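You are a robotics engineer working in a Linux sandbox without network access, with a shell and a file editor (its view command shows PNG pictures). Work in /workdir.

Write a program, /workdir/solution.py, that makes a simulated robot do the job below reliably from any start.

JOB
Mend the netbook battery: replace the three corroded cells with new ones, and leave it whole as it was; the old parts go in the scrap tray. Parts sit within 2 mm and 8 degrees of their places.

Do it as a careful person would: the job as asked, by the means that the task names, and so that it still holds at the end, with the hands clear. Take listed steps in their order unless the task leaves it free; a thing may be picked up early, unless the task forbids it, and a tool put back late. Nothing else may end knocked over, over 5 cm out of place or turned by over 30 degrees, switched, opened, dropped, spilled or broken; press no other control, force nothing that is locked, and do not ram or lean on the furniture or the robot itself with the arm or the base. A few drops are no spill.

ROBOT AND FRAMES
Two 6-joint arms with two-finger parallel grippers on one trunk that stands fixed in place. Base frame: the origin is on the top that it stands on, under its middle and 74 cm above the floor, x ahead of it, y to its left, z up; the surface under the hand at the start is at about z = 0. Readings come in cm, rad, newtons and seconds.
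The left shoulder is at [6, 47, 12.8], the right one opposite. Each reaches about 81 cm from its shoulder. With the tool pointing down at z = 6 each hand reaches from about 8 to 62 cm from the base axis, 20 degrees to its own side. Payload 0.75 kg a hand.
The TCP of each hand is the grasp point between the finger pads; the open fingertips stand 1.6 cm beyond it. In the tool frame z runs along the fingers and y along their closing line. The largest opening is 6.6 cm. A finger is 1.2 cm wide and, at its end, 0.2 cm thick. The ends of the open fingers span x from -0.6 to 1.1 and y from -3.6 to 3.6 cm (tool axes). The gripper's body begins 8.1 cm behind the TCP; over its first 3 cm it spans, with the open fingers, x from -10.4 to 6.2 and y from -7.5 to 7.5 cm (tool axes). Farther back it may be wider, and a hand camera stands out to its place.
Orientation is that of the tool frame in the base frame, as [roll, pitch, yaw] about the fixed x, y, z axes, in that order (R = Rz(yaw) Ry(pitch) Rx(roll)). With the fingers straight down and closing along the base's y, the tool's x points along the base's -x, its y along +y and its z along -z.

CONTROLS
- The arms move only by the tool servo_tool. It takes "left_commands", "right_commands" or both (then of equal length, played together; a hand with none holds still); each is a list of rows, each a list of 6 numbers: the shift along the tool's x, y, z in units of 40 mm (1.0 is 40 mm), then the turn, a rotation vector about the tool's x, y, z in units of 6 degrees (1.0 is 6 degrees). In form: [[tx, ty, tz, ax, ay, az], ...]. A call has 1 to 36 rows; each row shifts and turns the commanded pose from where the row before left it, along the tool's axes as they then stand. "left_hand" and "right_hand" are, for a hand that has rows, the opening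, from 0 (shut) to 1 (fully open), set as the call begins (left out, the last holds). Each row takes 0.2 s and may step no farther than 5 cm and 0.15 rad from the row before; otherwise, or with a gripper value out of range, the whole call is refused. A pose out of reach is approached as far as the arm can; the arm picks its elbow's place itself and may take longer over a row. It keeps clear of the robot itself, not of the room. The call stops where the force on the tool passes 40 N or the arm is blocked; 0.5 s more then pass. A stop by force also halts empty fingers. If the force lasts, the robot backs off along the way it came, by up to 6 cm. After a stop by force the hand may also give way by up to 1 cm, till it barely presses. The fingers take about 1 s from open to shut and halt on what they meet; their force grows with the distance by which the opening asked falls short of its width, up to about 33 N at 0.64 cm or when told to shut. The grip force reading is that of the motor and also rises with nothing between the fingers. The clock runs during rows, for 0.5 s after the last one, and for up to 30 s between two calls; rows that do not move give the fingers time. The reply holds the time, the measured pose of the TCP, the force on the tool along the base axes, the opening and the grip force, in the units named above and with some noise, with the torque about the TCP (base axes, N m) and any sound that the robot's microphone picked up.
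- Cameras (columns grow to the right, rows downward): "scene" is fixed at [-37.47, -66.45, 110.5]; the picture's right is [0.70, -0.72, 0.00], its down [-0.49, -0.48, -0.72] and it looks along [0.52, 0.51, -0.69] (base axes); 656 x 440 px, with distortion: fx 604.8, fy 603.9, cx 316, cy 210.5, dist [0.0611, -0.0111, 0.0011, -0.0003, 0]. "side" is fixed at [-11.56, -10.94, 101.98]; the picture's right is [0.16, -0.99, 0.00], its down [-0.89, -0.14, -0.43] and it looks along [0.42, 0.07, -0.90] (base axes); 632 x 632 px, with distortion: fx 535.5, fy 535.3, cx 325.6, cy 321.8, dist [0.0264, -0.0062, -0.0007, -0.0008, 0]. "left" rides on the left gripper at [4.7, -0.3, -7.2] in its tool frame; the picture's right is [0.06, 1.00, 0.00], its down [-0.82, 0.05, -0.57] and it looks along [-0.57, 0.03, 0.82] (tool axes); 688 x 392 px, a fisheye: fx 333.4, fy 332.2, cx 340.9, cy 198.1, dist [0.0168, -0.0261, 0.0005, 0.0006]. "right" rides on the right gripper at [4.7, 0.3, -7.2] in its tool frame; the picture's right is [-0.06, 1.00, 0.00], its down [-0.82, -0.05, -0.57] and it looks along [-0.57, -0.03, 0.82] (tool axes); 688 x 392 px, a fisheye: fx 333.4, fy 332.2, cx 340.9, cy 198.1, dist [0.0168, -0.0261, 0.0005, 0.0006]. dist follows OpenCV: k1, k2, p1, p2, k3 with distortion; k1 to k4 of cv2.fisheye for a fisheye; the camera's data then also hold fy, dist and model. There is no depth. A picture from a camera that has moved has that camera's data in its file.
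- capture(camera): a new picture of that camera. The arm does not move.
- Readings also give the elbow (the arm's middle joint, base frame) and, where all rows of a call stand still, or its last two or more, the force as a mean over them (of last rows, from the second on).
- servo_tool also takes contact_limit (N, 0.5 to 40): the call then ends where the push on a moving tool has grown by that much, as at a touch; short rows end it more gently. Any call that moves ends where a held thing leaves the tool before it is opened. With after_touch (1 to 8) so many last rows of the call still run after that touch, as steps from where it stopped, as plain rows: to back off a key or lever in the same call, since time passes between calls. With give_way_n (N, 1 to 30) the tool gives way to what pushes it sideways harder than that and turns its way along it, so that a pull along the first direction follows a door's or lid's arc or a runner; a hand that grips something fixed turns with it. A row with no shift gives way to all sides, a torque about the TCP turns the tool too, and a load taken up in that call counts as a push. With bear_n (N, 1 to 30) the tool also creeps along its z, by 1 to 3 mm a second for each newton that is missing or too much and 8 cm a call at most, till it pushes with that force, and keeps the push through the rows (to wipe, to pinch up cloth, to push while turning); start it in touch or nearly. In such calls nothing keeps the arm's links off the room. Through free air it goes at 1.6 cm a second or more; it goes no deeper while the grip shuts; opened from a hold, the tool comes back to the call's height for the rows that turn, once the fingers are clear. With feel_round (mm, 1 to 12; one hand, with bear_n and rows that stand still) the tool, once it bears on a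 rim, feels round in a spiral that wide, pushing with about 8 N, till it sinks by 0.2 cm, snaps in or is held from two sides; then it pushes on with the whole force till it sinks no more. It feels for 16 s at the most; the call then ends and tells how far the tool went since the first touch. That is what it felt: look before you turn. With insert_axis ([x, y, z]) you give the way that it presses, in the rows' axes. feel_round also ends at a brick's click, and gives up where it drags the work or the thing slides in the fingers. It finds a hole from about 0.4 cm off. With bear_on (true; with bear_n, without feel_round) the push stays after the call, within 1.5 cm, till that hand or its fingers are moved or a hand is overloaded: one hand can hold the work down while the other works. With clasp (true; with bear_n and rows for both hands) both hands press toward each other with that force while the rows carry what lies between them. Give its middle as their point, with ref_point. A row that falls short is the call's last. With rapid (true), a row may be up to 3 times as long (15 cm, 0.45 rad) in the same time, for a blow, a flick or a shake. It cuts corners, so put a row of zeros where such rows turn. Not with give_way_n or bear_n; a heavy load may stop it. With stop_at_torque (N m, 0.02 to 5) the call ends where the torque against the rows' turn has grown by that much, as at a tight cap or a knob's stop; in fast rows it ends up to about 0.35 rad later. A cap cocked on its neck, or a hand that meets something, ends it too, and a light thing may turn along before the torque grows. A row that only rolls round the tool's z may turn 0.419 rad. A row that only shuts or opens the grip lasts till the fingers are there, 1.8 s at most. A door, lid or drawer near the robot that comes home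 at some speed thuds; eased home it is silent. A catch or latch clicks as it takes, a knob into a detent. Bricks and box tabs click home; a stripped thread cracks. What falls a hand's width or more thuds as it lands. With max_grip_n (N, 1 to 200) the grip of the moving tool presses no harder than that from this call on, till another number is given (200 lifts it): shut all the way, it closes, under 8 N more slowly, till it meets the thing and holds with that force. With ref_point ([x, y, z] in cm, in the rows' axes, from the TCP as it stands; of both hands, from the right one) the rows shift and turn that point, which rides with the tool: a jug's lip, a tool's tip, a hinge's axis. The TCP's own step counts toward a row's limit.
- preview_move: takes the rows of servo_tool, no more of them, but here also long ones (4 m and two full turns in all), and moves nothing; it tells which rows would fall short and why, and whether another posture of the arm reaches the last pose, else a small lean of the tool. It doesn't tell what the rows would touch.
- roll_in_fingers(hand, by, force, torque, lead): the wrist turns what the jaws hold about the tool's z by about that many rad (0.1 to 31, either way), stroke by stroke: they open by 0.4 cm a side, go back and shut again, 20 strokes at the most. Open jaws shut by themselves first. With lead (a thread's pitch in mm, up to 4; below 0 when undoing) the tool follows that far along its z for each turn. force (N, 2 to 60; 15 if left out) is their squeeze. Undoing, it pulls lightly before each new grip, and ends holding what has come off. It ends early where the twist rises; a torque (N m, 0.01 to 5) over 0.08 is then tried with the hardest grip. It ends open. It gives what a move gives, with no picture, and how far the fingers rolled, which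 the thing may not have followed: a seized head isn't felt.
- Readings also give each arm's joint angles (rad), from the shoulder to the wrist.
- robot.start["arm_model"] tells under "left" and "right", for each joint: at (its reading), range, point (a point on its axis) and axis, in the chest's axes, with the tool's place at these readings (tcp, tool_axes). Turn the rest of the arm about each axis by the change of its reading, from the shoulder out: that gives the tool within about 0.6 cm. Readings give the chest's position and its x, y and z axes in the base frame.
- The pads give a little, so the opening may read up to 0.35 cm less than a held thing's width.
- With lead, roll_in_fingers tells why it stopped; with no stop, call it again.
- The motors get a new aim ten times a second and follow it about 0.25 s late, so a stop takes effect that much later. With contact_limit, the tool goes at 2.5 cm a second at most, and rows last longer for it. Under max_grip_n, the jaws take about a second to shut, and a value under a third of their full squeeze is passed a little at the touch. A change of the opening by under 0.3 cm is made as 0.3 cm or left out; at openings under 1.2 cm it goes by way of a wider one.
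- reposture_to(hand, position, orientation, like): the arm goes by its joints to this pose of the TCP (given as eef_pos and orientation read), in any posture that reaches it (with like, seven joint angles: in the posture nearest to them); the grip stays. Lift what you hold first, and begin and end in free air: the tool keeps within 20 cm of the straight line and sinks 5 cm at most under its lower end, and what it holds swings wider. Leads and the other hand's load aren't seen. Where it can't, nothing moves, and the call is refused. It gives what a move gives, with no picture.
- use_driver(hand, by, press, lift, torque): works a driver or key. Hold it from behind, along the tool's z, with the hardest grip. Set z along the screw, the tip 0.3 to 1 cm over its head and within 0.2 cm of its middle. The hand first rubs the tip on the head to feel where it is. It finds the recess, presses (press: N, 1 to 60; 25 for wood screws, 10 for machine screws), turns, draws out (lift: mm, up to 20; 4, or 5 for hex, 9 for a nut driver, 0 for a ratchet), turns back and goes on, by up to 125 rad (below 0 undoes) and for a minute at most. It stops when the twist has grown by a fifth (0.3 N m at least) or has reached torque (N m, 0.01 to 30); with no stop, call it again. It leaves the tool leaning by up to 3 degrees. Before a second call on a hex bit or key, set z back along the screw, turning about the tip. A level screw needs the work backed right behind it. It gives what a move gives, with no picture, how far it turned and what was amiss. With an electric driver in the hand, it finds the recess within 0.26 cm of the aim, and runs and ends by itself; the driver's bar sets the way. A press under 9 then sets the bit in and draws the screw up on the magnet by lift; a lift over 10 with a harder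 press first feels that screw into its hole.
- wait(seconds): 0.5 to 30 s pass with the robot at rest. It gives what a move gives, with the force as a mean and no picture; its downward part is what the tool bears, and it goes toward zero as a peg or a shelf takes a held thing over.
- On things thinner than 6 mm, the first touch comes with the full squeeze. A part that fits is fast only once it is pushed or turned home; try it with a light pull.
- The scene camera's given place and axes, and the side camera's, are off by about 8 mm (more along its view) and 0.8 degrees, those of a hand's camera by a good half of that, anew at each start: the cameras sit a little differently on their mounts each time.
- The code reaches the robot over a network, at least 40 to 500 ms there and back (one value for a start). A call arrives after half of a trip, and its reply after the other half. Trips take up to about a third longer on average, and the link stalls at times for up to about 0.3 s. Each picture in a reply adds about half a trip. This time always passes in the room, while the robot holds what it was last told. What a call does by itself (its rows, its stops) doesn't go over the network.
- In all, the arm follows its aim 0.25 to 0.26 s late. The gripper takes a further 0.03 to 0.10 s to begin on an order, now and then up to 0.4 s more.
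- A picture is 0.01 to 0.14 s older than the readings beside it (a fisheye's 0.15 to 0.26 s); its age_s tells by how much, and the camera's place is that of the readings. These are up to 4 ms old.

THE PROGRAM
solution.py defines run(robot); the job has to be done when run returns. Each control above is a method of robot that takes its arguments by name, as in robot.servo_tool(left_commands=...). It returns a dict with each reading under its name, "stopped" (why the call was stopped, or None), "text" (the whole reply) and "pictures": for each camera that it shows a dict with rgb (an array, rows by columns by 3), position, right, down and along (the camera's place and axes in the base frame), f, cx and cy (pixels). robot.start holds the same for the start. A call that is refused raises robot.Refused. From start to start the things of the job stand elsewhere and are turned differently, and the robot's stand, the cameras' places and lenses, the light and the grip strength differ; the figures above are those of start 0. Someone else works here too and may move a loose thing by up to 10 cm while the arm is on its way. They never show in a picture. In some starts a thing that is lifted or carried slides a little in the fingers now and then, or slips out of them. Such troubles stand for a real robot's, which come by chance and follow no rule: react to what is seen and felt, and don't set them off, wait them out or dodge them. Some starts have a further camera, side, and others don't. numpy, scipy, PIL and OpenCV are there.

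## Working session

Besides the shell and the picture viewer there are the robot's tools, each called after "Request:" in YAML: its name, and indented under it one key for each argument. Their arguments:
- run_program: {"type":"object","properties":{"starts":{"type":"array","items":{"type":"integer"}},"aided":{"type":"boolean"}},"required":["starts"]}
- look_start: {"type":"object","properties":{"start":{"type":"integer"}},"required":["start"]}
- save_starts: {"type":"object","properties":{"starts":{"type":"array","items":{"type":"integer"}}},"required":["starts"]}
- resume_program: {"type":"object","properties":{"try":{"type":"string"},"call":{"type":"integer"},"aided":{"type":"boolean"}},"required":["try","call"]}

Start 0 reads:
clock: 0.0
left_eef_pos: [34.91, 37.65, 26.92]
left_orientation: [3.136, -0.011, -3.14]
left_contact_force: [0.3, -0.4, -0.3]
left_wrist_torque: [-0.05, 0.0, -0.02]
left_opening: 6.6
left_grip_force: 0.1
left_joint angles: [0.312, -0.169, 0.0, 1.621, 0.0, 1.702, 0.312]
left_elbow: [6.79, 46.7, 43.41]
right_eef_pos: [39.57, -46.99, 20.36]
right_orientation: [-3.14, -0.013, -3.138]
right_contact_force: [0.2, -1.3, -0.2]
right_wrist_torque: [0.01, 0.0, -0.01]
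right_opening: 6.6
right_grip_force: 0.1
right_joint angles: [0.002, -0.066, 0.0, 1.73, -0.002, 1.491, -0.003]
right_elbow: [10.0, -47.0, 43.1]
chest position: [-0.01, 0.0, 12.81]
chest axes: [[1.0, 0.0, 0.0], [0.0, 1.0, 0.0], [0.0, 0.0, 1.0]]
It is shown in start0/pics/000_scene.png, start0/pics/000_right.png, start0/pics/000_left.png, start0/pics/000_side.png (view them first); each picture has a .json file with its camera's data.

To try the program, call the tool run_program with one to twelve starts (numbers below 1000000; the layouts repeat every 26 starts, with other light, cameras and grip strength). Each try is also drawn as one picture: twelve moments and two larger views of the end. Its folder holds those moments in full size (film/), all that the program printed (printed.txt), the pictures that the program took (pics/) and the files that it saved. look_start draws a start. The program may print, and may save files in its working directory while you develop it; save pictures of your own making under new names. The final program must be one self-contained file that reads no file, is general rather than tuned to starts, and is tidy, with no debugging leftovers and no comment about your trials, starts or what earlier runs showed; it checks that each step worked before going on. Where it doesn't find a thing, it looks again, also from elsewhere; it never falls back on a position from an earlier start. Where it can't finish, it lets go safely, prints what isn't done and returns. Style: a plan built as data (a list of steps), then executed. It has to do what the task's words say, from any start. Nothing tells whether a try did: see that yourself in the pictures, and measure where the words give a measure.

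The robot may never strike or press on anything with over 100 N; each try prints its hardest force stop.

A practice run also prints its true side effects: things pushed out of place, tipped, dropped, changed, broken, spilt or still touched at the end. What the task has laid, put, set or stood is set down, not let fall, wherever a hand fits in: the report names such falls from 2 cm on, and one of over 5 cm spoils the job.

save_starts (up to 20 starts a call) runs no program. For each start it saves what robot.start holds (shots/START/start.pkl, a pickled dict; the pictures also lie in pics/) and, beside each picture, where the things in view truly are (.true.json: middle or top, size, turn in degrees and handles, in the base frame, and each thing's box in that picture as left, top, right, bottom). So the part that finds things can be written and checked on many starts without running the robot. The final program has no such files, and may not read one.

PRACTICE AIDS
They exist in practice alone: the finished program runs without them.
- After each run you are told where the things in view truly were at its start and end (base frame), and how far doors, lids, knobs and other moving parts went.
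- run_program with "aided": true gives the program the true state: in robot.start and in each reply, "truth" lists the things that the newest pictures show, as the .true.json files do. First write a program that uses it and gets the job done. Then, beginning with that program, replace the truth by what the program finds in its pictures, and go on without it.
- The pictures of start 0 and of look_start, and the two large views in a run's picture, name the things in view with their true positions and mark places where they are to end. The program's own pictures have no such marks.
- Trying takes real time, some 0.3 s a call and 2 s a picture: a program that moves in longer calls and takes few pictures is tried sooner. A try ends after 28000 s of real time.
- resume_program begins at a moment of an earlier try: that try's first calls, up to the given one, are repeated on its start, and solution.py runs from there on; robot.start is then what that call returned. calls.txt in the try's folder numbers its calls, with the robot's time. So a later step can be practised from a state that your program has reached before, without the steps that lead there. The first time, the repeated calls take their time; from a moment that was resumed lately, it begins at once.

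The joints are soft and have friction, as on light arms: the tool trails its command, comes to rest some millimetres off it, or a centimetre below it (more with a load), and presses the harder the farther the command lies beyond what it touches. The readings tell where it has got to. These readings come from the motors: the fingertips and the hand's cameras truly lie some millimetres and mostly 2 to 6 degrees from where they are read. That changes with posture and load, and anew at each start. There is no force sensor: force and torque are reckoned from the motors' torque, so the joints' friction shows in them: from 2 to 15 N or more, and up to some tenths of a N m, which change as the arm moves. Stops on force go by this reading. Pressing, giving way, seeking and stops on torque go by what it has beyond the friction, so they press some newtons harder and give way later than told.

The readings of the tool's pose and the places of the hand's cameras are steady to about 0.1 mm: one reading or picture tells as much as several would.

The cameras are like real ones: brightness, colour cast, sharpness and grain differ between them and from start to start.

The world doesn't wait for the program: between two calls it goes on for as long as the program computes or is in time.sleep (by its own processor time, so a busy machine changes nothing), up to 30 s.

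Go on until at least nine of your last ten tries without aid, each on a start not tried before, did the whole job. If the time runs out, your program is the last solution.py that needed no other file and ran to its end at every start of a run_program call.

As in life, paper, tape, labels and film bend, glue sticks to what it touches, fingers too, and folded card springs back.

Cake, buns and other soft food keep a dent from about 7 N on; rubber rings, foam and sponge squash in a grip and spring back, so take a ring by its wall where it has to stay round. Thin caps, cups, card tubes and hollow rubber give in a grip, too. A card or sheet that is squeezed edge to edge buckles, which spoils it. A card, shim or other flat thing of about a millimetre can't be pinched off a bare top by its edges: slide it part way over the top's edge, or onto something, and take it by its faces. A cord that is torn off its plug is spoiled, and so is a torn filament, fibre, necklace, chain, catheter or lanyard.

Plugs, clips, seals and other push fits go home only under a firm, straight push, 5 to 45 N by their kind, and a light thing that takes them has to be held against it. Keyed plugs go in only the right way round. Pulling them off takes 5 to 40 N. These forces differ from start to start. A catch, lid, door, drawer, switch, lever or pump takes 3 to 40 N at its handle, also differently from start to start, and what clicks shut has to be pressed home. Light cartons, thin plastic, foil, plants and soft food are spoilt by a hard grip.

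```bash
cd /workdir; ls -laR . | head -50; for f in start0/pics/*.json; do echo $f; cat $f; echo; done; nproc; free -g; python3 -V
```

```text
.:
total 16
drwxr-xr-x  4 agent agent 4096 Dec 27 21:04 .
drwxr-xr-x 22 root  root  4096 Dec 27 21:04 ..
drwxr-xr-x  2 agent agent 4096 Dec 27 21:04 pics
drwxr-xr-x  3 agent agent 4096 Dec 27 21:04 start0

./pics:
total 8
drwxr-xr-x 2 agent agent 4096 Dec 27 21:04 .
drwxr-xr-x 4 agent agent 4096 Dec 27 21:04 ..

./start0:
total 12
drwxr-xr-x 3 agent agent 4096 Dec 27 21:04 .
drwxr-xr-x 4 agent agent 4096 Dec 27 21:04 ..
drwxr-xr-x 2 agent agent 4096 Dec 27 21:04 pics

./start0/pics:
total 1544
drwxr-xr-x 2 agent agent   4096 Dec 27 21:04 .
drwxr-xr-x 3 agent agent   4096 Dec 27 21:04 ..
-rw-r--r-- 1 agent agent    270 Jan  1  1970 000_left.json
-rw-r--r-- 1 agent agent 346117 Jan  1  1970 000_left.png
-rw-r--r-- 1 agent agent    271 Jan  1  1970 000_right.json
-rw-r--r-- 1 agent agent 243693 Jan  1  1970 000_right.png
-rw-r--r-- 1 agent agent    274 Jan  1  1970 000_scene.json
-rw-r--r-- 1 agent agent 392191 Jan  1  1970 000_scene.png
-rw-r--r-- 1 agent agent    277 Jan  1  1970 000_side.json
-rw-r--r-- 1 agent agent 567533 Jan  1  1970 000_side.png
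start0/pics/000_left.json
{"position": [30.19, 37.27, 34.2], "right": [-0.0612, 0.9981, 0.0059], "down": [0.8232, 0.0472, 0.5659], "along": [0.5646, 0.0395, -0.8245], "f": 333.4, "cx": 340.9, "cy": 198.1, "fy": 332.2, "dist": [0.0168, -0.0261, 0.0005, 0.0006], "model": "fisheye", "age_s": 0.196}
start0/pics/000_right.json
{"position": [34.9, -46.73, 27.62], "right": [0.0557, 0.9984, -0.0025], "down": [0.8246, -0.0446, 0.564], "along": [0.563, -0.0335, -0.8258], "f": 333.4, "cx": 340.9, "cy": 198.1, "fy": 332.2, "dist": [0.0168, -0.0261, 0.0005, 0.0006], "model": "fisheye", "age_s": 0.196}
start0/pics/000_scene.json
{"position": [-37.47, -66.45, 110.5], "right": [0.6989, -0.7152, 0.0], "down": [-0.4934, -0.4821, -0.724], "along": [0.5178, 0.506, -0.6898], "f": 604.8, "cx": 316.0, "cy": 210.5, "fy": 603.9, "dist": [0.0611, -0.0111, 0.0011, -0.0003, 0], "model": "radial", "age_s": 0.054}
start0/pics/000_side.json
{"position": [-11.56, -10.94, 101.98], "right": [0.1553, -0.9879, 0.0], "down": [-0.8928, -0.1404, -0.428], "along": [0.4228, 0.0665, -0.9038], "f": 535.5, "cx": 325.6, "cy": 321.8, "fy": 535.3, "dist": [0.0264, -0.0062, -0.0007, -0.0008, 0], "model": "radial", "age_s": 0.056}
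2
               total        used        free      shared  buff/cache   available
Mem:               3           0           3           0           0           3
Swap:              0           0           0
Python 3.13.15
```

View /workdir/start0/pics/000_scene.png

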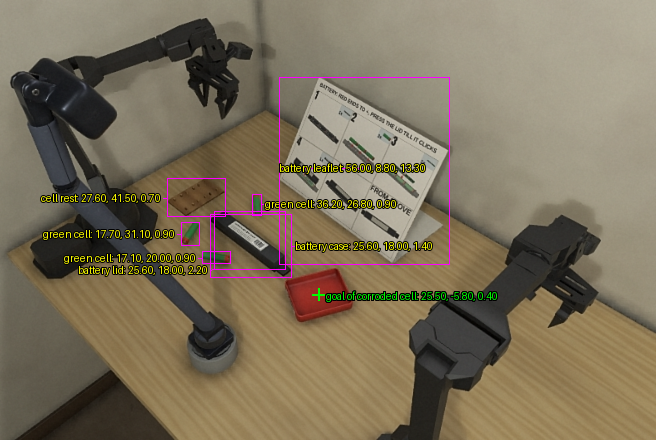

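View /workdir/start0/pics/000_side.png

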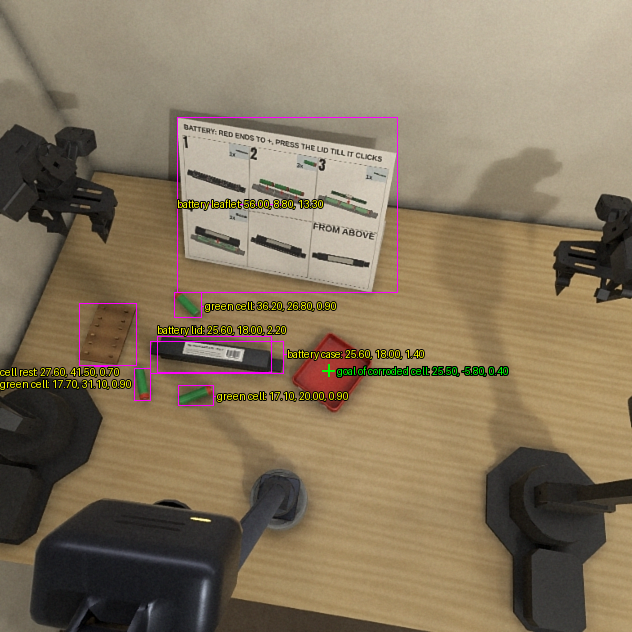

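View /workdir/start0/pics/000_left.png

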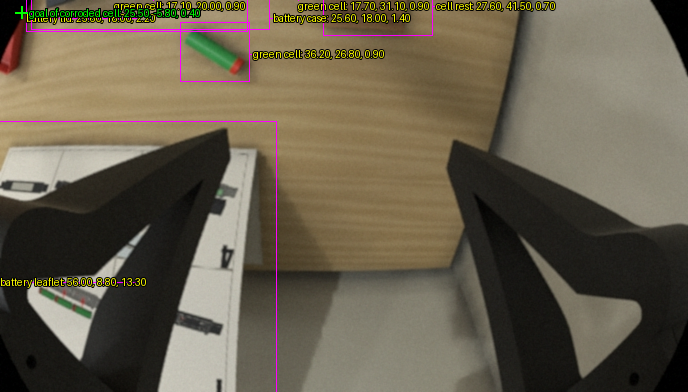

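View /workdir/start0/pics/000_right.png

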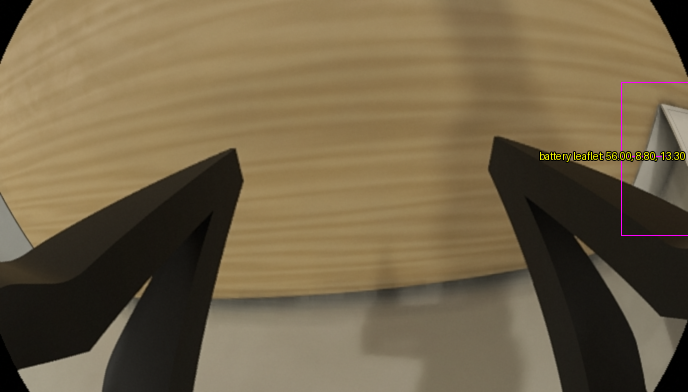

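Request:
save_starts:
  starts: [0,1,2,3,4,5,6,7,8,9,10,11,12,13,14,15,16,17,18,19]

```text
shots/0: start.pkl, pics/000_scene.true.json, pics/000_right.true.json, pics/000_left.true.json, pics/000_side.true.json
shots/1: start.pkl, pics/000_scene.true.json, pics/000_right.true.json, pics/000_left.true.json, pics/000_side.true.json
shots/2: start.pkl, pics/000_scene.true.json, pics/000_right.true.json, pics/000_left.true.json, pics/000_side.true.json
shots/3: start.pkl, pics/000_scene.true.json, pics/000_right.true.json, pics/000_left.true.json, pics/000_side.true.json
shots/4: start.pkl, pics/000_scene.true.json, pics/000_right.true.json, pics/000_left.true.json, pics/000_side.true.json
shots/5: start.pkl, pics/000_scene.true.json, pics/000_right.true.json, pics/000_left.true.json, pics/000_side.true.json
shots/6: start.pkl, pics/000_scene.true.json, pics/000_right.true.json, pics/000_left.true.json, pics/000_side.true.json
shots/7: start.pkl, pics/000_scene.true.json, pics/000_right.true.json, pics/000_left.true.json, pics/000_side.true.json
shots/8: start.pkl, pics/000_scene.true.json, pics/000_right.true.json, pics/000_left.true.json, pics/000_side.true.json
shots/9: start.pkl, pics/000_scene.true.json, pics/000_right.true.json, pics/000_left.true.json, pics/000_side.true.json
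shots/10: start.pkl, pics/000_scene.true.json, pics/000_right.true.json, pics/000_left.true.json, pics/000_side.true.json
shots/11: start.pkl, pics/000_scene.true.json, pics/000_right.true.json, pics/000_left.true.json, pics/000_side.true.json
shots/12: start.pkl, pics/000_scene.true.json, pics/000_right.true.json, pics/000_left.true.json, pics/000_side.true.json
shots/13: start.pkl, pics/000_scene.true.json, pics/000_right.true.json, pics/000_left.true.json, pics/000_side.true.json
shots/14: start.pkl, pics/000_scene.true.json, pics/000_right.true.json, pics/000_left.true.json, pics/000_side.true.json
shots/15: start.pkl, pics/000_scene.true.json, pics/000_right.true.json, pics/000_left.true.json, pics/000_side.true.json
shots/16: start.pkl, pics/000_scene.true.json, pics/000_right.true.json, pics/000_left.true.json, pics/000_side.true.json
shots/17: start.pkl, pics/000_scene.true.json, pics/000_right.true.json, pics/000_left.true.json, pics/000_side.true.json
shots/18: start.pkl, pics/000_scene.true.json, pics/000_right.true.json, pics/000_left.true.json, pics/000_side.true.json
shots/19: start.pkl, pics/000_scene.true.json, pics/000_right.true.json, pics/000_left.true.json, pics/000_side.true.json
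```

Request:
save_starts:
  starts: [20,21,22,23,24,25]

```text
shots/20: start.pkl, pics/000_scene.true.json, pics/000_right.true.json, pics/000_left.true.json, pics/000_side.true.json
shots/21: start.pkl, pics/000_scene.true.json, pics/000_right.true.json, pics/000_left.true.json, pics/000_side.true.json
shots/22: start.pkl, pics/000_scene.true.json, pics/000_right.true.json, pics/000_left.true.json, pics/000_side.true.json
shots/23: start.pkl, pics/000_scene.true.json, pics/000_right.true.json, pics/000_left.true.json, pics/000_side.true.json
shots/24: start.pkl, pics/000_scene.true.json, pics/000_right.true.json, pics/000_left.true.json, pics/000_side.true.json
shots/25: start.pkl, pics/000_scene.true.json, pics/000_right.true.json, pics/000_left.true.json, pics/000_side.true.json
```

```bash
cd /workdir; ls shots/0 shots/0/pics; cat shots/0/pics/000_side.true.json; echo; python3 -c "
import pickle
s=pickle.load(open('shots/0/start.pkl','rb'))
for k,v in s.items():
    if k=='pictures':
        for c,p in v.items(): print(c,{a:(b if a!='rgb' else b.shape) for a,b in p.items()})
    else: print(k,':',v)
"; pip list 2>/dev/null
```

```text
shots/0:
pics
start.pkl

shots/0/pics:
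000_left.json
000_left.png
000_left.true.json
000_right.json
000_right.png
000_right.true.json
000_scene.json
000_scene.png
000_scene.true.json
000_side.json
000_side.png
000_side.true.json
{"time_s": 0.0, "things": [{"name": "green cell", "centre": [36.2, 26.8, 0.9], "size": [6.5, 1.8, 1.8], "yaw": 53.0, "tilt": 0, "foot_top_z": [0.0, 1.8], "box": [174, 292, 201, 317]}, {"name": "green cell", "centre": [17.1, 20.0, 0.9], "size": [6.5, 1.8, 1.8], "yaw": -59.0, "tilt": 0, "foot_top_z": [0.0, 1.8], "box": [178, 385, 213, 405]}, {"name": "green cell", "centre": [17.7, 31.1, 0.9], "size": [6.5, 1.8, 1.8], "yaw": -153.0, "tilt": 0, "foot_top_z": [0.0, 1.8], "box": [134, 368, 150, 400]}, {"name": "battery lid", "centre": [25.6, 18.0, 2.2], "size": [22.2, 3.6, 2.5], "yaw": -90.0, "tilt": 0, "foot_top_z": [0.9, 3.4], "box": [157, 336, 271, 372]}, {"name": "scrap tray", "top": [25.5, -5.8, 0.4], "size": [10.0, 12.0], "yaw": -118.0}, {"name": "cell rest", "centre": [27.6, 41.5, 0.7], "size": [8.0, 13.0, 1.3], "yaw": -90.0, "tilt": 0, "foot_top_z": [0.0, 1.3], "box": [79, 303, 136, 365]}, {"name": "battery case", "centre": [25.6, 18.0, 1.4], "size": [27.2, 3.6, 2.8], "yaw": -90.0, "tilt": 0, "foot_top_z": [0.0, 2.8], "box": [150, 341, 283, 373]}, {"name": "battery leaflet", "centre": [56.0, 8.8, 13.3], "size": [42.0, 19.3, 26.5], "yaw": -94.0, "tilt": 0, "foot_top_z": [0.0, 26.5], "box": [177, 117, 397, 292]}]}
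stopped : None
text : clock: 0.0
left_eef_pos: [34.91, 37.65, 26.92]
left_orientation: [3.136, -0.011, -3.14]
left_contact_force: [0.3, -0.4, -0.3]
left_wrist_torque: [-0.05, 0.0, -0.02]
left_opening: 6.6
left_grip_force: 0.1
left_joint angles: [0.312, -0.169, 0.0, 1.621, 0.0, 1.702, 0.312]
left_elbow: [6.79, 46.7, 43.41]
right_eef_pos: [39.57, -46.99, 20.36]
right_orientation: [-3.14, -0.013, -3.138]
right_contact_force: [0.2, -1.3, -0.2]
right_wrist_torque: [0.01, 0.0, -0.01]
right_opening: 6.6
right_grip_force: 0.1
right_joint angles: [0.002, -0.066, 0.0, 1.73, -0.002, 1.491, -0.003]
right_elbow: [10.0, -47.0, 43.1]
chest position: [-0.01, 0.0, 12.81]
chest axes: [[1.0, 0.0, 0.0], [0.0, 1.0, 0.0], [0.0, 0.0, 1.0]]
clock : 0.0
left_eef_pos : [34.91, 37.65, 26.92]
left_orientation : [3.136, -0.011, -3.14]
left_contact_force : [0.3, -0.4, -0.3]
left_wrist_torque : [-0.05, 0.0, -0.02]
left_opening : 6.6
left_grip_force : 0.1
left_joint angles : [0.312, -0.169, 0.0, 1.621, 0.0, 1.702, 0.312]
left_elbow : [6.79, 46.7, 43.41]
right_eef_pos : [39.57, -46.99, 20.36]
right_orientation : [-3.14, -0.013, -3.138]
right_contact_force : [0.2, -1.3, -0.2]
right_wrist_torque : [0.01, 0.0, -0.01]
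right_opening : 6.6
right_grip_force : 0.1
right_joint angles : [0.002, -0.066, 0.0, 1.73, -0.002, 1.491, -0.003]
right_elbow : [10.0, -47.0, 43.1]
chest position : [-0.01, 0.0, 12.81]
chest axes : [[1.0, 0.0, 0.0], [0.0, 1.0, 0.0], [0.0, 0.0, 1.0]]
scene {'position': array([-37.47, -66.45, 110.5 ]), 'right': array([ 0.6989, -0.7152,  0.    ]), 'down': array([-0.4934, -0.4821, -0.724 ]), 'along': array([ 0.5178,  0.506 , -0.6898]), 'f': 604.8, 'cx': 316.0, 'cy': 210.5, 'fy': 603.9, 'dist': array([ 0.0611, -0.0111,  0.0011, -0.0003,  0.    ]), 'model': 'radial', 'age_s': 0.054, 'rgb': (440, 656, 3)}
right {'position': array([ 34.9 , -46.73,  27.62]), 'right': array([ 0.0557,  0.9984, -0.0025]), 'down': array([ 0.8246, -0.0446,  0.564 ]), 'along': array([ 0.563 , -0.0335, -0.8258]), 'f': 333.4, 'cx': 340.9, 'cy': 198.1, 'fy': 332.2, 'dist': array([ 0.0168, -0.0261,  0.0005,  0.0006]), 'model': 'fisheye', 'age_s': 0.196, 'rgb': (392, 688, 3)}
left {'position': array([30.19, 37.27, 34.2 ]), 'right': array([-0.0612,  0.9981,  0.0059]), 'down': array([0.8232, 0.0472, 0.5659]), 'along': array([ 0.5646,  0.0395, -0.8245]), 'f': 333.4, 'cx': 340.9, 'cy': 198.1, 'fy': 332.2, 'dist': array([ 0.0168, -0.0261,  0.0005,  0.0006]), 'model': 'fisheye', 'age_s': 0.196, 'rgb': (392, 688, 3)}
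side {'position': array([-11.56, -10.94, 101.98]), 'right': array([ 0.1553, -0.9879,  0.    ]), 'down': array([-0.8928, -0.1404, -0.428 ]), 'along': array([ 0.4228,  0.0665, -0.9038]), 'f': 535.5, 'cx': 325.6, 'cy': 321.8, 'fy': 535.3, 'dist': array([ 0.0264, -0.0062, -0.0007, -0.0008,  0.    ]), 'model': 'radial', 'age_s': 0.056, 'rgb': (632, 632, 3)}
arm_model : {'left': {'at': [0.31294, -0.16842, 0.0, 1.62159, -0.00087, 1.701, 0.31311], 'range': [[-3.05433, 3.05433], [-1.81514, 1.22173], [0.0, 0.0], [0.03491, 3.10669], [-3.05433, 3.05433], [-1.8326, 2.19911], [-3.05433, 3.05433]], 'point': [[6.0, 47.0, -4.8], [6.0, 47.0, 0.0], [6.0, 47.0, 0.0], [6.8, 46.74, 30.58], [25.7, 40.63, 32.92], [35.15, 37.57, 34.1], [35.02, 37.62, 23.62]], 'axis': [[0.0, 0.0, -1.0], [0.3079, 0.9514, 0.0], [0.0, 0.0, 0.0], [0.3079, 0.9514, 0.0], [-0.9449, 0.3058, -0.1173], [0.3078, 0.9515, 0.0008], [0.0117, -0.0046, 0.9999]], 'slides': [False, False, False, False, False, False, False], 'tcp': [34.92, 37.66, 14.12], 'tool_axes': [[-0.9999, -0.0011, 0.0109], [-0.0011, 1.0, 0.0047], [-0.0109, 0.0046, -0.9999]]}, 'right': {'at': [0.0014, -0.06615, 0.0, 1.73049, -0.00227, 1.49103, -0.00332], 'range': [[-3.05433, 3.05433], [-1.81514, 1.22173], [0.0, 0.0], [0.03491, 3.10669], [-3.05433, 3.05433], [-1.8326, 2.19911], [-3.05433, 3.05433]], 'point': [[6.0, -47.0, -4.8], [6.0, -47.0, 0.0], [6.0, -47.0, 0.0], [9.96, -46.99, 30.33], [29.87, -46.97, 28.46], [39.83, -46.95, 27.53], [39.68, -46.98, 17.06]], 'axis': [[0.0, 0.0, 1.0], [-0.0013, 1.0, 0.0], [0.0, 0.0, 0.0], [-0.0013, 1.0, 0.0], [0.9956, 0.0013, -0.0934], [-0.0016, 1.0, -0.0023], [-0.0138, -0.0024, -0.9999]], 'slides': [False, False, False, False, False, False, False], 'tcp': [39.56, -47.0, 7.56], 'tool_axes': [[-0.9999, -0.004, 0.013], [-0.004, 1.0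, -0.0023], [-0.013, -0.0024, -0.9999]]}}
```

```bash
cd /workdir; python3 -c "
import json,glob,pickle,os
for s in range(26):
    T={}
    for f in glob.glob(f'shots/{s}/pics/*.true.json'):
        for t in json.load(open(f))['things']:
            c=t.get('centre',t.get('top'))
            T[(t['name'],tuple(c))]=t
    st=pickle.load(open(f'shots/{s}/start.pkl','rb'))
    print('==',s,list(st['pictures']),st['left_eef_pos'],st['right_eef_pos'],st['chest position'],st['arm_model']['left']['point'][1], st['arm_model']['right']['point'][1])
    for k,t in sorted(T.items()):
        print('   ',t['name'],t.get('centre',t.get('top')),t['size'],t['yaw'],{a:b for a,b in t.items() if a not in('name','centre','top','size','yaw','box','tilt','foot_top_z')})
"
```

```text
== 0 ['scene', 'right', 'left', 'side'] [34.91, 37.65, 26.92] [39.57, -46.99, 20.36] [-0.01, 0.0, 12.81] [6.0, 47.0, 0.0] [6.0, -47.0, 0.0]
    battery case [25.6, 18.0, 1.4] [27.2, 3.6, 2.8] -90.0 {}
    battery leaflet [56.0, 8.8, 13.3] [42.0, 19.3, 26.5] -94.0 {}
    battery lid [25.6, 18.0, 2.2] [22.2, 3.6, 2.5] -90.0 {}
    cell rest [27.6, 41.5, 0.7] [8.0, 13.0, 1.3] -90.0 {}
    green cell [17.1, 20.0, 0.9] [6.5, 1.8, 1.8] -59.0 {}
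    green cell [17.7, 31.1, 0.9] [6.5, 1.8, 1.8] -153.0 {}
    green cell [36.2, 26.8, 0.9] [6.5, 1.8, 1.8] 53.0 {}
    scrap tray [25.5, -5.8, 0.4] [10.0, 12.0] -118.0 {}
== 1 ['scene', 'right', 'left', 'side'] [30.84, 32.63, 24.98] [39.53, -47.08, 20.3] [-0.0, -0.01, 12.8] [6.0, 47.0, 0.0] [6.0, -47.0, 0.0]
    battery case [20.6, 18.0, 1.4] [27.2, 3.6, 2.8] -90.0 {}
    battery leaflet [49.1, 15.0, 13.3] [42.0, 19.3, 26.5] -95.0 {}
    battery lid [20.6, 18.0, 2.2] [22.2, 3.6, 2.5] -90.0 {}
    cell rest [25.4, 43.0, 0.7] [8.0, 13.0, 1.3] -82.0 {}
    green cell [11.5, 28.5, 0.9] [6.5, 1.8, 1.8] 61.0 {}
    green cell [25.7, 35.4, 0.9] [6.5, 1.8, 1.8] -139.0 {}
    green cell [27.4, 20.0, 0.9] [6.5, 1.8, 1.8] 59.0 {}
    scrap tray [23.5, -10.0, 0.4] [10.0, 12.0] -59.0 {}
    scrap tray [23.5, -10.0, 1.2] [11.0, 13.0, 2.4] -59.0 {}
== 2 ['scene', 'right', 'left', 'side'] [32.04, 46.25, 32.75] [39.58, -47.09, 20.37] [-0.01, -0.01, 12.81] [6.0, 47.0, 0.0] [6.0, -47.0, 0.0]
    battery case [30.6, 18.0, 1.4] [27.2, 3.6, 2.8] -90.0 {}
    battery lid [30.6, 18.0, 2.2] [22.2, 3.6, 2.5] -90.0 {}
    cell rest [32.6, 41.5, 0.7] [8.0, 13.0, 1.3] -90.0 {}
    green cell [18.3, 18.5, 0.9] [6.5, 1.8, 1.8] -30.0 {}
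    green cell [22.1, 26.7, 0.9] [6.5, 1.8, 1.8] 52.0 {}
    green cell [37.5, 20.9, 0.9] [6.5, 1.8, 1.8] -126.0 {}
    scrap tray [21.7, -6.1, 0.4] [10.0, 12.0] -67.0 {}
== 3 ['scene', 'right', 'left', 'side'] [33.51, 38.84, 23.13] [39.51, -47.01, 20.32] [-0.0, 0.02, 12.81] [6.0, 47.0, 0.0] [6.0, -47.0, 0.0]
    battery case [35.6, 23.0, 1.4] [27.2, 3.6, 2.8] -90.0 {}
    battery leaflet [63.6, 22.0, 13.3] [42.0, 19.3, 26.5] -83.0 {}
    battery lid [35.6, 23.0, 2.2] [22.2, 3.6, 2.5] -90.0 {}
    cell rest [37.6, 46.5, 0.7] [8.0, 13.0, 1.3] -90.0 {}
    green cell [41.7, 18.3, 0.9] [6.5, 1.8, 1.8] 72.0 {}
    green cell [45.9, 39.7, 0.9] [6.5, 1.8, 1.8] -109.0 {}
    green cell [46.9, 29.2, 0.9] [6.5, 1.8, 1.8] -38.0 {}
    scrap tray [28.4, -4.4, 0.4] [10.0, 12.0] -110.0 {}
== 4 ['scene', 'right', 'left', 'side'] [34.99, 39.8, 30.91] [39.52, -47.11, 20.32] [0.01, 0.0, 12.81] [6.0, 47.0, 0.0] [6.0, -47.0, 0.0]
    battery case [30.6, 18.0, 1.4] [27.2, 3.6, 2.8] -90.0 {}
    battery leaflet [57.9, 13.1, 13.3] [42.0, 19.3, 26.5] -94.0 {}
    battery lid [30.6, 18.0, 2.2] [22.2, 3.6, 2.5] -90.0 {}
    cell rest [32.6, 41.5, 0.7] [8.0, 13.0, 1.3] -90.0 {}
    green cell [23.1, 29.2, 0.9] [6.5, 1.8, 1.8] -69.0 {}
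    green cell [40.0, 17.9, 0.9] [6.5, 1.8, 1.8] -104.0 {}
    green cell [45.8, 49.3, 0.9] [6.5, 1.8, 1.8] -174.0 {}
    scrap tray [29.9, -6.2, 0.4] [10.0, 12.0] -67.0 {}
== 5 ['scene', 'right', 'left', 'side'] [34.21, 46.68, 24.53] [39.58, -47.01, 20.36] [-0.01, 0.0, 12.79] [6.0, 47.0, 0.0] [6.0, -47.0, 0.0]
    battery case [30.6, 18.0, 1.4] [27.2, 3.6, 2.8] -90.0 {}
    battery lid [30.6, 18.0, 2.2] [22.2, 3.6, 2.5] -90.0 {}
    cell rest [32.6, 41.5, 0.7] [8.0, 13.0, 1.3] -90.0 {}
    green cell [10.1, 23.6, 0.9] [6.5, 1.8, 1.8] 30.0 {}
    green cell [24.4, 5.8, 0.9] [6.5, 1.8, 1.8] 118.0 {}
    green cell [37.9, 22.6, 0.9] [6.5, 1.8, 1.8] -83.0 {}
    scrap tray [29.7, -7.5, 0.4] [10.0, 12.0] -59.0 {}
== 6 ['scene', 'right', 'left', 'side'] [28.24, 30.89, 32.05] [39.52, -47.09, 20.33] [-0.01, -0.01, 12.79] [6.0, 47.0, 0.0] [6.0, -47.0, 0.0]
    battery case [30.6, 18.0, 1.4] [27.2, 3.6, 2.8] -90.0 {}
    battery leaflet [53.1, 6.0, 13.3] [42.0, 19.3, 26.5] -85.0 {}
    battery lid [30.6, 18.0, 2.2] [22.2, 3.6, 2.5] -90.0 {}
    cell rest [32.6, 41.5, 0.7] [8.0, 13.0, 1.3] -90.0 {}
    green cell [9.6, 32.4, 0.9] [6.5, 1.8, 1.8] -112.0 {}
    green cell [19.1, 25.5, 0.9] [6.5, 1.8, 1.8] -96.0 {}
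    green cell [38.3, 28.7, 0.9] [6.5, 1.8, 1.8] 94.0 {}
    scrap tray [19.0, 3.5, 0.4] [10.0, 12.0] -96.0 {}
    scrap tray [19.0, 3.5, 1.2] [11.0, 13.0, 2.4] -96.0 {}
== 7 ['scene', 'right', 'left', 'side'] [32.03, 45.71, 29.69] [28.9, 0.42, 20.67] [-0.02, 0.0, 12.81] [6.0, 47.0, 0.0] [6.0, -47.0, 0.0]
    battery case [30.6, 18.0, 1.4] [27.2, 3.6, 2.8] -90.0 {}
    battery leaflet [56.2, 24.0, 13.3] [42.0, 19.3, 26.5] -91.0 {}
    battery lid [30.6, 18.0, 2.2] [22.2, 3.6, 2.5] -90.0 {}
    cell rest [32.6, 41.5, 0.7] [8.0, 13.0, 1.3] -90.0 {}
    green cell [12.6, 25.7, 0.9] [6.5, 1.8, 1.8] 161.0 {}
    green cell [20.4, 14.0, 0.9] [6.5, 1.8, 1.8] -10.0 {}
    green cell [38.7, 4.5, 0.9] [6.5, 1.8, 1.8] -95.0 {}
    scrap tray [24.7, -6.5, 0.4] [10.0, 12.0] -108.0 {}
    scrap tray [24.7, -6.5, 1.2] [11.0, 13.0, 2.4] -108.0 {}
== 8 ['scene', 'right', 'left', 'side'] [28.76, 30.3, 33.68] [39.57, -46.91, 20.35] [0.01, 0.0, 12.79] [6.0, 47.0, 0.0] [6.0, -47.0, 0.0]
    battery case [30.6, 23.0, 1.4] [27.2, 3.6, 2.8] -90.0 {}
    battery leaflet [61.2, 26.7, 13.3] [42.0, 19.3, 26.5] -92.0 {}
    battery lid [30.6, 23.0, 2.2] [22.2, 3.6, 2.5] -90.0 {}
    cell rest [30.2, 49.3, 0.7] [8.0, 13.0, 1.3] -87.0 {}
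    green cell [38.5, 35.3, 0.9] [6.5, 1.8, 1.8] -62.0 {}
    green cell [40.1, 11.7, 0.9] [6.5, 1.8, 1.8] -14.0 {}
    green cell [41.1, 49.7, 0.9] [6.5, 1.8, 1.8] -47.0 {}
    scrap tray [38.8, -5.0, 0.4] [10.0, 12.0] -74.0 {}
== 9 ['scene', 'right', 'left', 'side'] [37.57, 41.37, 26.87] [39.57, -46.93, 20.35] [0.0, 0.0, 12.79] [6.0, 47.0, 0.0] [6.0, -47.0, 0.0]
    battery case [30.6, 18.0, 1.4] [27.2, 3.6, 2.8] -90.0 {}
    battery leaflet [58.2, 9.2, 13.3] [42.0, 19.3, 26.5] -95.0 {}
    battery lid [30.6, 18.0, 2.2] [22.2, 3.6, 2.5] -90.0 {}
    cell rest [32.6, 41.5, 0.7] [8.0, 13.0, 1.3] -90.0 {}
    green cell [21.2, 45.8, 0.9] [6.5, 1.8, 1.8] -92.0 {}
    green cell [34.0, 53.6, 0.9] [6.5, 1.8, 1.8] -45.0 {}
    green cell [37.9, 21.8, 0.9] [6.5, 1.8, 1.8] 91.0 {}
    scrap tray [31.3, -7.5, 0.4] [10.0, 12.0] -73.0 {}
== 10 ['scene', 'right', 'left', 'side'] [29.58, 34.74, 33.5] [39.57, -46.94, 20.36] [-0.0, -0.0, 12.82] [6.0, 47.0, 0.0] [6.0, -47.0, 0.0]
    battery case [35.6, 18.0, 1.4] [27.2, 3.6, 2.8] -90.0 {}
    battery lid [35.6, 18.0, 2.2] [22.2, 3.6, 2.5] -90.0 {}
    cell rest [37.6, 41.5, 0.7] [8.0, 13.0, 1.3] -90.0 {}
    green cell [42.6, 49.9, 0.9] [6.5, 1.8, 1.8] -22.0 {}
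    green cell [46.9, 33.1, 0.9] [6.5, 1.8, 1.8] 164.0 {}
    green cell [49.5, 22.7, 0.9] [6.5, 1.8, 1.8] -99.0 {}
    scrap tray [41.3, -8.9, 0.4] [10.0, 12.0] -96.0 {}
    scrap tray [41.3, -8.9, 1.2] [11.0, 13.0, 2.4] -96.0 {}
== 11 ['scene', 'right', 'left', 'side'] [31.33, 32.3, 23.45] [39.56, -47.06, 20.33] [0.01, -0.0, 12.82] [6.0, 47.0, 0.0] [6.0, -47.0, 0.0]
    battery case [35.6, 18.0, 1.4] [27.2, 3.6, 2.8] -90.0 {}
    battery leaflet [64.3, 12.0, 13.3] [42.0, 19.3, 26.5] -98.0 {}
    battery lid [35.6, 18.0, 2.2] [22.2, 3.6, 2.5] -90.0 {}
    cell rest [37.6, 41.5, 0.7] [8.0, 13.0, 1.3] -90.0 {}
    green cell [22.9, 22.3, 0.9] [6.5, 1.8, 1.8] 57.0 {}
    green cell [46.9, 15.6, 0.9] [6.5, 1.8, 1.8] -61.0 {}
    green cell [58.6, 43.3, 0.9] [6.5, 1.8, 1.8] -10.0 {}
    scrap tray [31.8, -7.3, 0.4] [10.0, 12.0] -114.0 {}
    scrap tray [31.8, -7.3, 1.2] [11.0, 13.0, 2.4] -114.0 {}
== 12 ['scene', 'right', 'left', 'side'] [30.12, 44.29, 26.39] [39.57, -47.06, 20.34] [0.01, 0.0, 12.81] [6.0, 47.0, 0.0] [6.0, -47.0, 0.0]
    battery case [30.6, 18.0, 1.4] [27.2, 3.6, 2.8] -90.0 {}
    battery lid [30.6, 18.0, 2.2] [22.2, 3.6, 2.5] -90.0 {}
    cell rest [32.6, 41.5, 0.7] [8.0, 13.0, 1.3] -90.0 {}
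    green cell [39.5, 49.8, 0.9] [6.5, 1.8, 1.8] -175.0 {}
    green cell [43.5, 15.3, 0.9] [6.5, 1.8, 1.8] 133.0 {}
    green cell [44.4, 34.6, 0.9] [6.5, 1.8, 1.8] -117.0 {}
    scrap tray [32.2, -8.3, 0.4] [10.0, 12.0] -115.0 {}
    scrap tray [32.2, -8.3, 1.2] [11.0, 13.0, 2.4] -115.0 {}
== 13 ['scene', 'right', 'left', 'side'] [36.75, 42.97, 29.61] [39.54, -47.09, 20.33] [0.01, -0.0, 12.79] [6.0, 47.0, 0.0] [6.0, -47.0, 0.0]
    battery case [30.6, 18.0, 1.4] [27.2, 3.6, 2.8] -90.0 {}
    battery lid [30.6, 18.0, 2.2] [22.2, 3.6, 2.5] -90.0 {}
    cell rest [32.6, 41.5, 0.7] [8.0, 13.0, 1.3] -90.0 {}
    green cell [21.8, 29.6, 0.9] [6.5, 1.8, 1.8] -31.0 {}
    green cell [22.1, 45.5, 0.9] [6.5, 1.8, 1.8] 42.0 {}
    green cell [50.0, 34.1, 0.9] [6.5, 1.8, 1.8] -162.0 {}
    scrap tray [21.9, -6.6, 0.4] [10.0, 12.0] -101.0 {}
== 14 ['scene', 'right', 'left', 'side'] [29.85, 29.27, 33.19] [28.87, -1.01, 20.67] [-0.0, 0.02, 12.79] [6.0, 47.0, 0.0] [6.0, -47.0, 0.0]
    battery case [35.6, 18.0, 1.4] [27.2, 3.6, 2.8] -90.0 {}
    battery leaflet [66.3, 20.8, 13.3] [42.0, 19.3, 26.5] -90.0 {}
    battery lid [35.6, 18.0, 2.2] [22.2, 3.6, 2.5] -90.0 {}
    cell rest [37.6, 41.5, 0.7] [8.0, 13.0, 1.3] -90.0 {}
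    green cell [23.7, 37.1, 0.9] [6.5, 1.8, 1.8] -159.0 {}
    green cell [42.6, 24.9, 0.9] [6.5, 1.8, 1.8] 42.0 {}
    green cell [46.3, 10.9, 0.9] [6.5, 1.8, 1.8] 86.0 {}
    scrap tray [42.4, -9.4, 0.4] [10.0, 12.0] -76.0 {}
    scrap tray [42.4, -9.4, 1.2] [11.0, 13.0, 2.4] -76.0 {}
== 15 ['scene', 'right', 'left', 'side'] [32.31, 42.28, 31.07] [28.93, 0.61, 20.7] [0.01, 0.0, 12.8] [6.0, 47.0, 0.0] [6.0, -47.0, 0.0]
    battery case [30.6, 18.0, 1.4] [27.2, 3.6, 2.8] -90.0 {}
    battery leaflet [56.2, 27.8, 13.3] [42.0, 19.3, 26.5] -95.0 {}
    battery lid [30.6, 18.0, 2.2] [22.2, 3.6, 2.5] -90.0 {}
    cell rest [31.6, 41.3, 0.7] [8.0, 13.0, 1.3] -112.0 {}
    green cell [18.5, 8.5, 0.9] [6.5, 1.8, 1.8] -12.0 {}
    green cell [18.5, 32.3, 0.9] [6.5, 1.8, 1.8] -161.0 {}
    green cell [26.7, 33.0, 0.9] [6.5, 1.8, 1.8] -10.0 {}
    scrap tray [19.2, -1.9, 0.4] [10.0, 12.0] -84.0 {}
    scrap tray [19.2, -1.9, 1.2] [11.0, 13.0, 2.4] -84.0 {}
== 16 ['scene', 'right', 'left', 'side'] [32.82, 47.97, 25.18] [39.54, -47.09, 20.31] [-0.02, 0.0, 12.8] [6.0, 47.0, 0.0] [6.0, -47.0, 0.0]
    battery case [25.6, 18.0, 1.4] [27.2, 3.6, 2.8] -90.0 {}
    battery leaflet [56.5, 18.0, 13.3] [42.0, 19.3, 26.5] -90.0 {}
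    battery lid [25.6, 18.0, 2.2] [22.2, 3.6, 2.5] -90.0 {}
    cell rest [27.6, 41.5, 0.7] [8.0, 13.0, 1.3] -90.0 {}
    green cell [4.5, 27.1, 0.9] [6.5, 1.8, 1.8] -2.0 {}
    green cell [33.4, 24.2, 0.9] [6.5, 1.8, 1.8] 54.0 {}
    green cell [40.5, 44.1, 0.9] [6.5, 1.8, 1.8] -45.0 {}
    scrap tray [28.0, -10.9, 0.4] [10.0, 12.0] -116.0 {}
    scrap tray [28.0, -10.9, 1.2] [11.0, 13.0, 2.4] -116.0 {}
== 17 ['scene', 'right', 'left', 'side'] [34.36, 46.0, 26.62] [39.52, -46.96, 20.32] [-0.0, -0.01, 12.81] [6.0, 47.0, 0.0] [6.0, -47.0, 0.0]
    battery case [35.6, 28.0, 1.4] [27.2, 3.6, 2.8] -90.0 {}
    battery lid [35.6, 28.0, 2.2] [22.2, 3.6, 2.5] -90.0 {}
    cell rest [37.6, 51.5, 0.7] [8.0, 13.0, 1.3] -90.0 {}
    green cell [19.9, 31.9, 0.9] [6.5, 1.8, 1.8] 137.0 {}
    green cell [44.7, 35.2, 0.9] [6.5, 1.8, 1.8] -39.0 {}
    green cell [46.4, 22.9, 0.9] [6.5, 1.8, 1.8] -168.0 {}
    scrap tray [34.7, 0.5, 0.4] [10.0, 12.0] -76.0 {}
== 18 ['scene', 'right', 'left', 'side'] [35.53, 40.91, 24.23] [39.54, -47.02, 20.29] [-0.0, 0.01, 12.79] [6.0, 47.0, 0.0] [6.0, -47.0, 0.0]
    battery case [25.6, 23.0, 1.4] [27.2, 3.6, 2.8] -90.0 {}
    battery leaflet [55.4, 30.6, 13.3] [42.0, 19.3, 26.5] -95.0 {}
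    battery lid [25.6, 23.0, 2.2] [22.2, 3.6, 2.5] -90.0 {}
    cell rest [27.6, 46.5, 0.7] [8.0, 13.0, 1.3] -90.0 {}
    green cell [6.7, 31.2, 0.9] [6.5, 1.8, 1.8] 105.0 {}
    green cell [13.0, 22.8, 0.9] [6.5, 1.8, 1.8] 131.0 {}
    green cell [38.4, 44.6, 0.9] [6.5, 1.8, 1.8] -111.0 {}
    scrap tray [29.6, -0.5, 0.4] [10.0, 12.0] -106.0 {}
== 19 ['scene', 'right', 'left', 'side'] [35.7, 42.94, 31.55] [28.87, 1.12, 20.65] [0.01, 0.02, 12.8] [6.0, 47.0, 0.0] [6.0, -47.0, 0.0]
    battery case [25.6, 28.0, 1.4] [27.2, 3.6, 2.8] -90.0 {}
    battery leaflet [52.9, 38.2, 13.3] [42.0, 19.3, 26.5] -94.0 {}
    battery lid [25.6, 28.0, 2.2] [22.2, 3.6, 2.5] -90.0 {}
    cell rest [27.6, 51.5, 0.7] [8.0, 13.0, 1.3] -90.0 {}
    green cell [11.5, 34.3, 0.9] [6.5, 1.8, 1.8] -135.0 {}
    green cell [34.9, 22.1, 0.9] [6.5, 1.8, 1.8] 14.0 {}
    green cell [37.3, 42.1, 0.9] [6.5, 1.8, 1.8] -106.0 {}
    scrap tray [21.4, 2.7, 0.4] [10.0, 12.0] -59.0 {}
    scrap tray [21.4, 2.7, 1.2] [11.0, 13.0, 2.4] -59.0 {}
== 20 ['scene', 'right', 'left', 'side'] [34.82, 43.84, 23.51] [28.9, 0.21, 20.65] [-0.0, -0.0, 12.8] [6.0, 47.0, 0.0] [6.0, -47.0, 0.0]
    battery case [35.6, 18.0, 1.4] [27.2, 3.6, 2.8] -90.0 {}
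    battery leaflet [65.7, 20.6, 13.3] [42.0, 19.3, 26.5] -90.0 {}
    battery lid [35.6, 18.0, 2.2] [22.2, 3.6, 2.5] -90.0 {}
    cell rest [37.6, 41.5, 0.7] [8.0, 13.0, 1.3] -90.0 {}
    green cell [22.6, 17.0, 0.9] [6.5, 1.8, 1.8] 109.0 {}
    green cell [23.8, 32.4, 0.9] [6.5, 1.8, 1.8] 176.0 {}
    green cell [43.4, 28.4, 0.9] [6.5, 1.8, 1.8] 112.0 {}
    scrap tray [40.3, -10.3, 0.4] [10.0, 12.0] -129.0 {}
    scrap tray [40.3, -10.3, 1.2] [11.0, 13.0, 2.4] -129.0 {}
== 21 ['scene', 'right', 'left', 'side'] [28.48, 38.28, 32.59] [39.56, -46.97, 20.32] [0.0, 0.01, 12.81] [6.0, 47.0, 0.0] [6.0, -47.0, 0.0]
    battery case [30.6, 18.0, 1.4] [27.2, 3.6, 2.8] -90.0 {}
    battery leaflet [57.0, 14.4, 13.3] [42.0, 19.3, 26.5] -92.0 {}
    battery lid [30.6, 18.0, 2.2] [22.2, 3.6, 2.5] -90.0 {}
    cell rest [32.6, 41.5, 0.7] [8.0, 13.0, 1.3] -90.0 {}
    green cell [10.7, 31.2, 0.9] [6.5, 1.8, 1.8] 0.0 {}
    green cell [12.9, 20.6, 0.9] [6.5, 1.8, 1.8] -161.0 {}
    green cell [37.7, 26.2, 0.9] [6.5, 1.8, 1.8] 78.0 {}
    scrap tray [33.9, -11.3, 0.4] [10.0, 12.0] -96.0 {}
    scrap tray [33.9, -11.3, 1.2] [11.0, 13.0, 2.4] -96.0 {}
== 22 ['scene', 'right', 'left', 'side'] [32.11, 48.27, 25.92] [39.52, -47.04, 20.31] [-0.01, 0.0, 12.79] [6.0, 47.0, 0.0] [6.0, -47.0, 0.0]
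    battery case [30.6, 18.0, 1.4] [27.2, 3.6, 2.8] -90.0 {}
    battery lid [30.6, 18.0, 2.2] [22.2, 3.6, 2.5] -90.0 {}
    cell rest [32.6, 41.5, 0.7] [8.0, 13.0, 1.3] -90.0 {}
    green cell [20.6, 41.4, 0.9] [6.5, 1.8, 1.8] -119.0 {}
    green cell [39.6, 12.2, 0.9] [6.5, 1.8, 1.8] -90.0 {}
    green cell [45.6, 36.5, 0.9] [6.5, 1.8, 1.8] -81.0 {}
    scrap tray [24.6, -7.5, 0.4] [10.0, 12.0] -114.0 {}
== 23 ['scene', 'right', 'left', 'side'] [32.62, 43.09, 30.97] [28.84, 0.09, 20.66] [-0.0, -0.01, 12.8] [6.0, 47.0, 0.0] [6.0, -47.0, 0.0]
    battery case [35.6, 18.0, 1.4] [27.2, 3.6, 2.8] -90.0 {}
    battery leaflet [61.8, 23.7, 13.3] [42.0, 19.3, 26.5] -83.0 {}
    battery lid [35.6, 18.0, 2.2] [22.2, 3.6, 2.5] -90.0 {}
    cell rest [37.6, 41.5, 0.7] [8.0, 13.0, 1.3] -90.0 {}
    green cell [27.6, 11.2, 0.9] [6.5, 1.8, 1.8] 9.0 {}
    green cell [43.7, 19.2, 0.9] [6.5, 1.8, 1.8] 159.0 {}
    green cell [48.9, 52.4, 0.9] [6.5, 1.8, 1.8] -119.0 {}
    scrap tray [39.2, -8.7, 0.4] [10.0, 12.0] -129.0 {}
    scrap tray [39.2, -8.7, 1.2] [11.0, 13.0, 2.4] -129.0 {}
== 24 ['scene', 'right', 'left', 'side'] [32.79, 45.91, 28.08] [39.51, -46.97, 20.34] [-0.01, 0.0, 12.8] [6.0, 47.0, 0.0] [6.0, -47.0, 0.0]
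    battery case [30.6, 18.0, 1.4] [27.2, 3.6, 2.8] -90.0 {}
    battery leaflet [58.1, 30.8, 13.3] [42.0, 19.3, 26.5] -81.0 {}
    battery lid [30.6, 18.0, 2.2] [22.2, 3.6, 2.5] -90.0 {}
    cell rest [32.6, 41.5, 0.7] [8.0, 13.0, 1.3] -90.0 {}
    green cell [15.1, 23.7, 0.9] [6.5, 1.8, 1.8] -20.0 {}
    green cell [38.3, 26.4, 0.9] [6.5, 1.8, 1.8] -163.0 {}
    green cell [39.9, 15.3, 0.9] [6.5, 1.8, 1.8] 143.0 {}
    scrap tray [34.4, -10.7, 0.4] [10.0, 12.0] -67.0 {}
    scrap tray [34.4, -10.7, 1.2] [11.0, 13.0, 2.4] -67.0 {}
== 25 ['scene', 'right', 'left', 'side'] [28.15, 43.76, 31.48] [39.53, -46.93, 20.32] [0.01, 0.01, 12.81] [6.0, 47.0, 0.0] [6.0, -47.0, 0.0]
    battery case [30.6, 18.0, 1.4] [27.2, 3.6, 2.8] -90.0 {}
    battery leaflet [56.4, 21.1, 13.3] [42.0, 19.3, 26.5] -87.0 {}
    battery lid [30.6, 18.0, 2.2] [22.2, 3.6, 2.5] -90.0 {}
    cell rest [32.6, 41.5, 0.7] [8.0, 13.0, 1.3] -90.0 {}
    green cell [14.2, 33.2, 0.9] [6.5, 1.8, 1.8] 59.0 {}
    green cell [39.2, 19.0, 0.9] [6.5, 1.8, 1.8] -114.0 {}
    green cell [39.4, 31.7, 0.9] [6.5, 1.8, 1.8] 1.0 {}
    scrap tray [35.4, -11.0, 0.4] [10.0, 12.0] -130.0 {}
    scrap tray [35.4, -11.0, 1.2] [11.0, 13.0, 2.4] -130.0 {}
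```

```bash
cd /workdir; mkdir -p view; python3 -c "
from PIL import Image
im=Image.open('shots/0/pics/000_side.png').crop((60,100,420,430)).resize((1440,1320),Image.LANCZOS); im.save('view/a.png')
W=Image.new('RGB',(656*3,440*3))
for i in range(9):
    W.paste(Image.open(f'shots/{i+1}/pics/000_scene.png'),(656*(i%3),440*(i//3)))
W.save('view/b.png')
"
```

```text
(no output)
```

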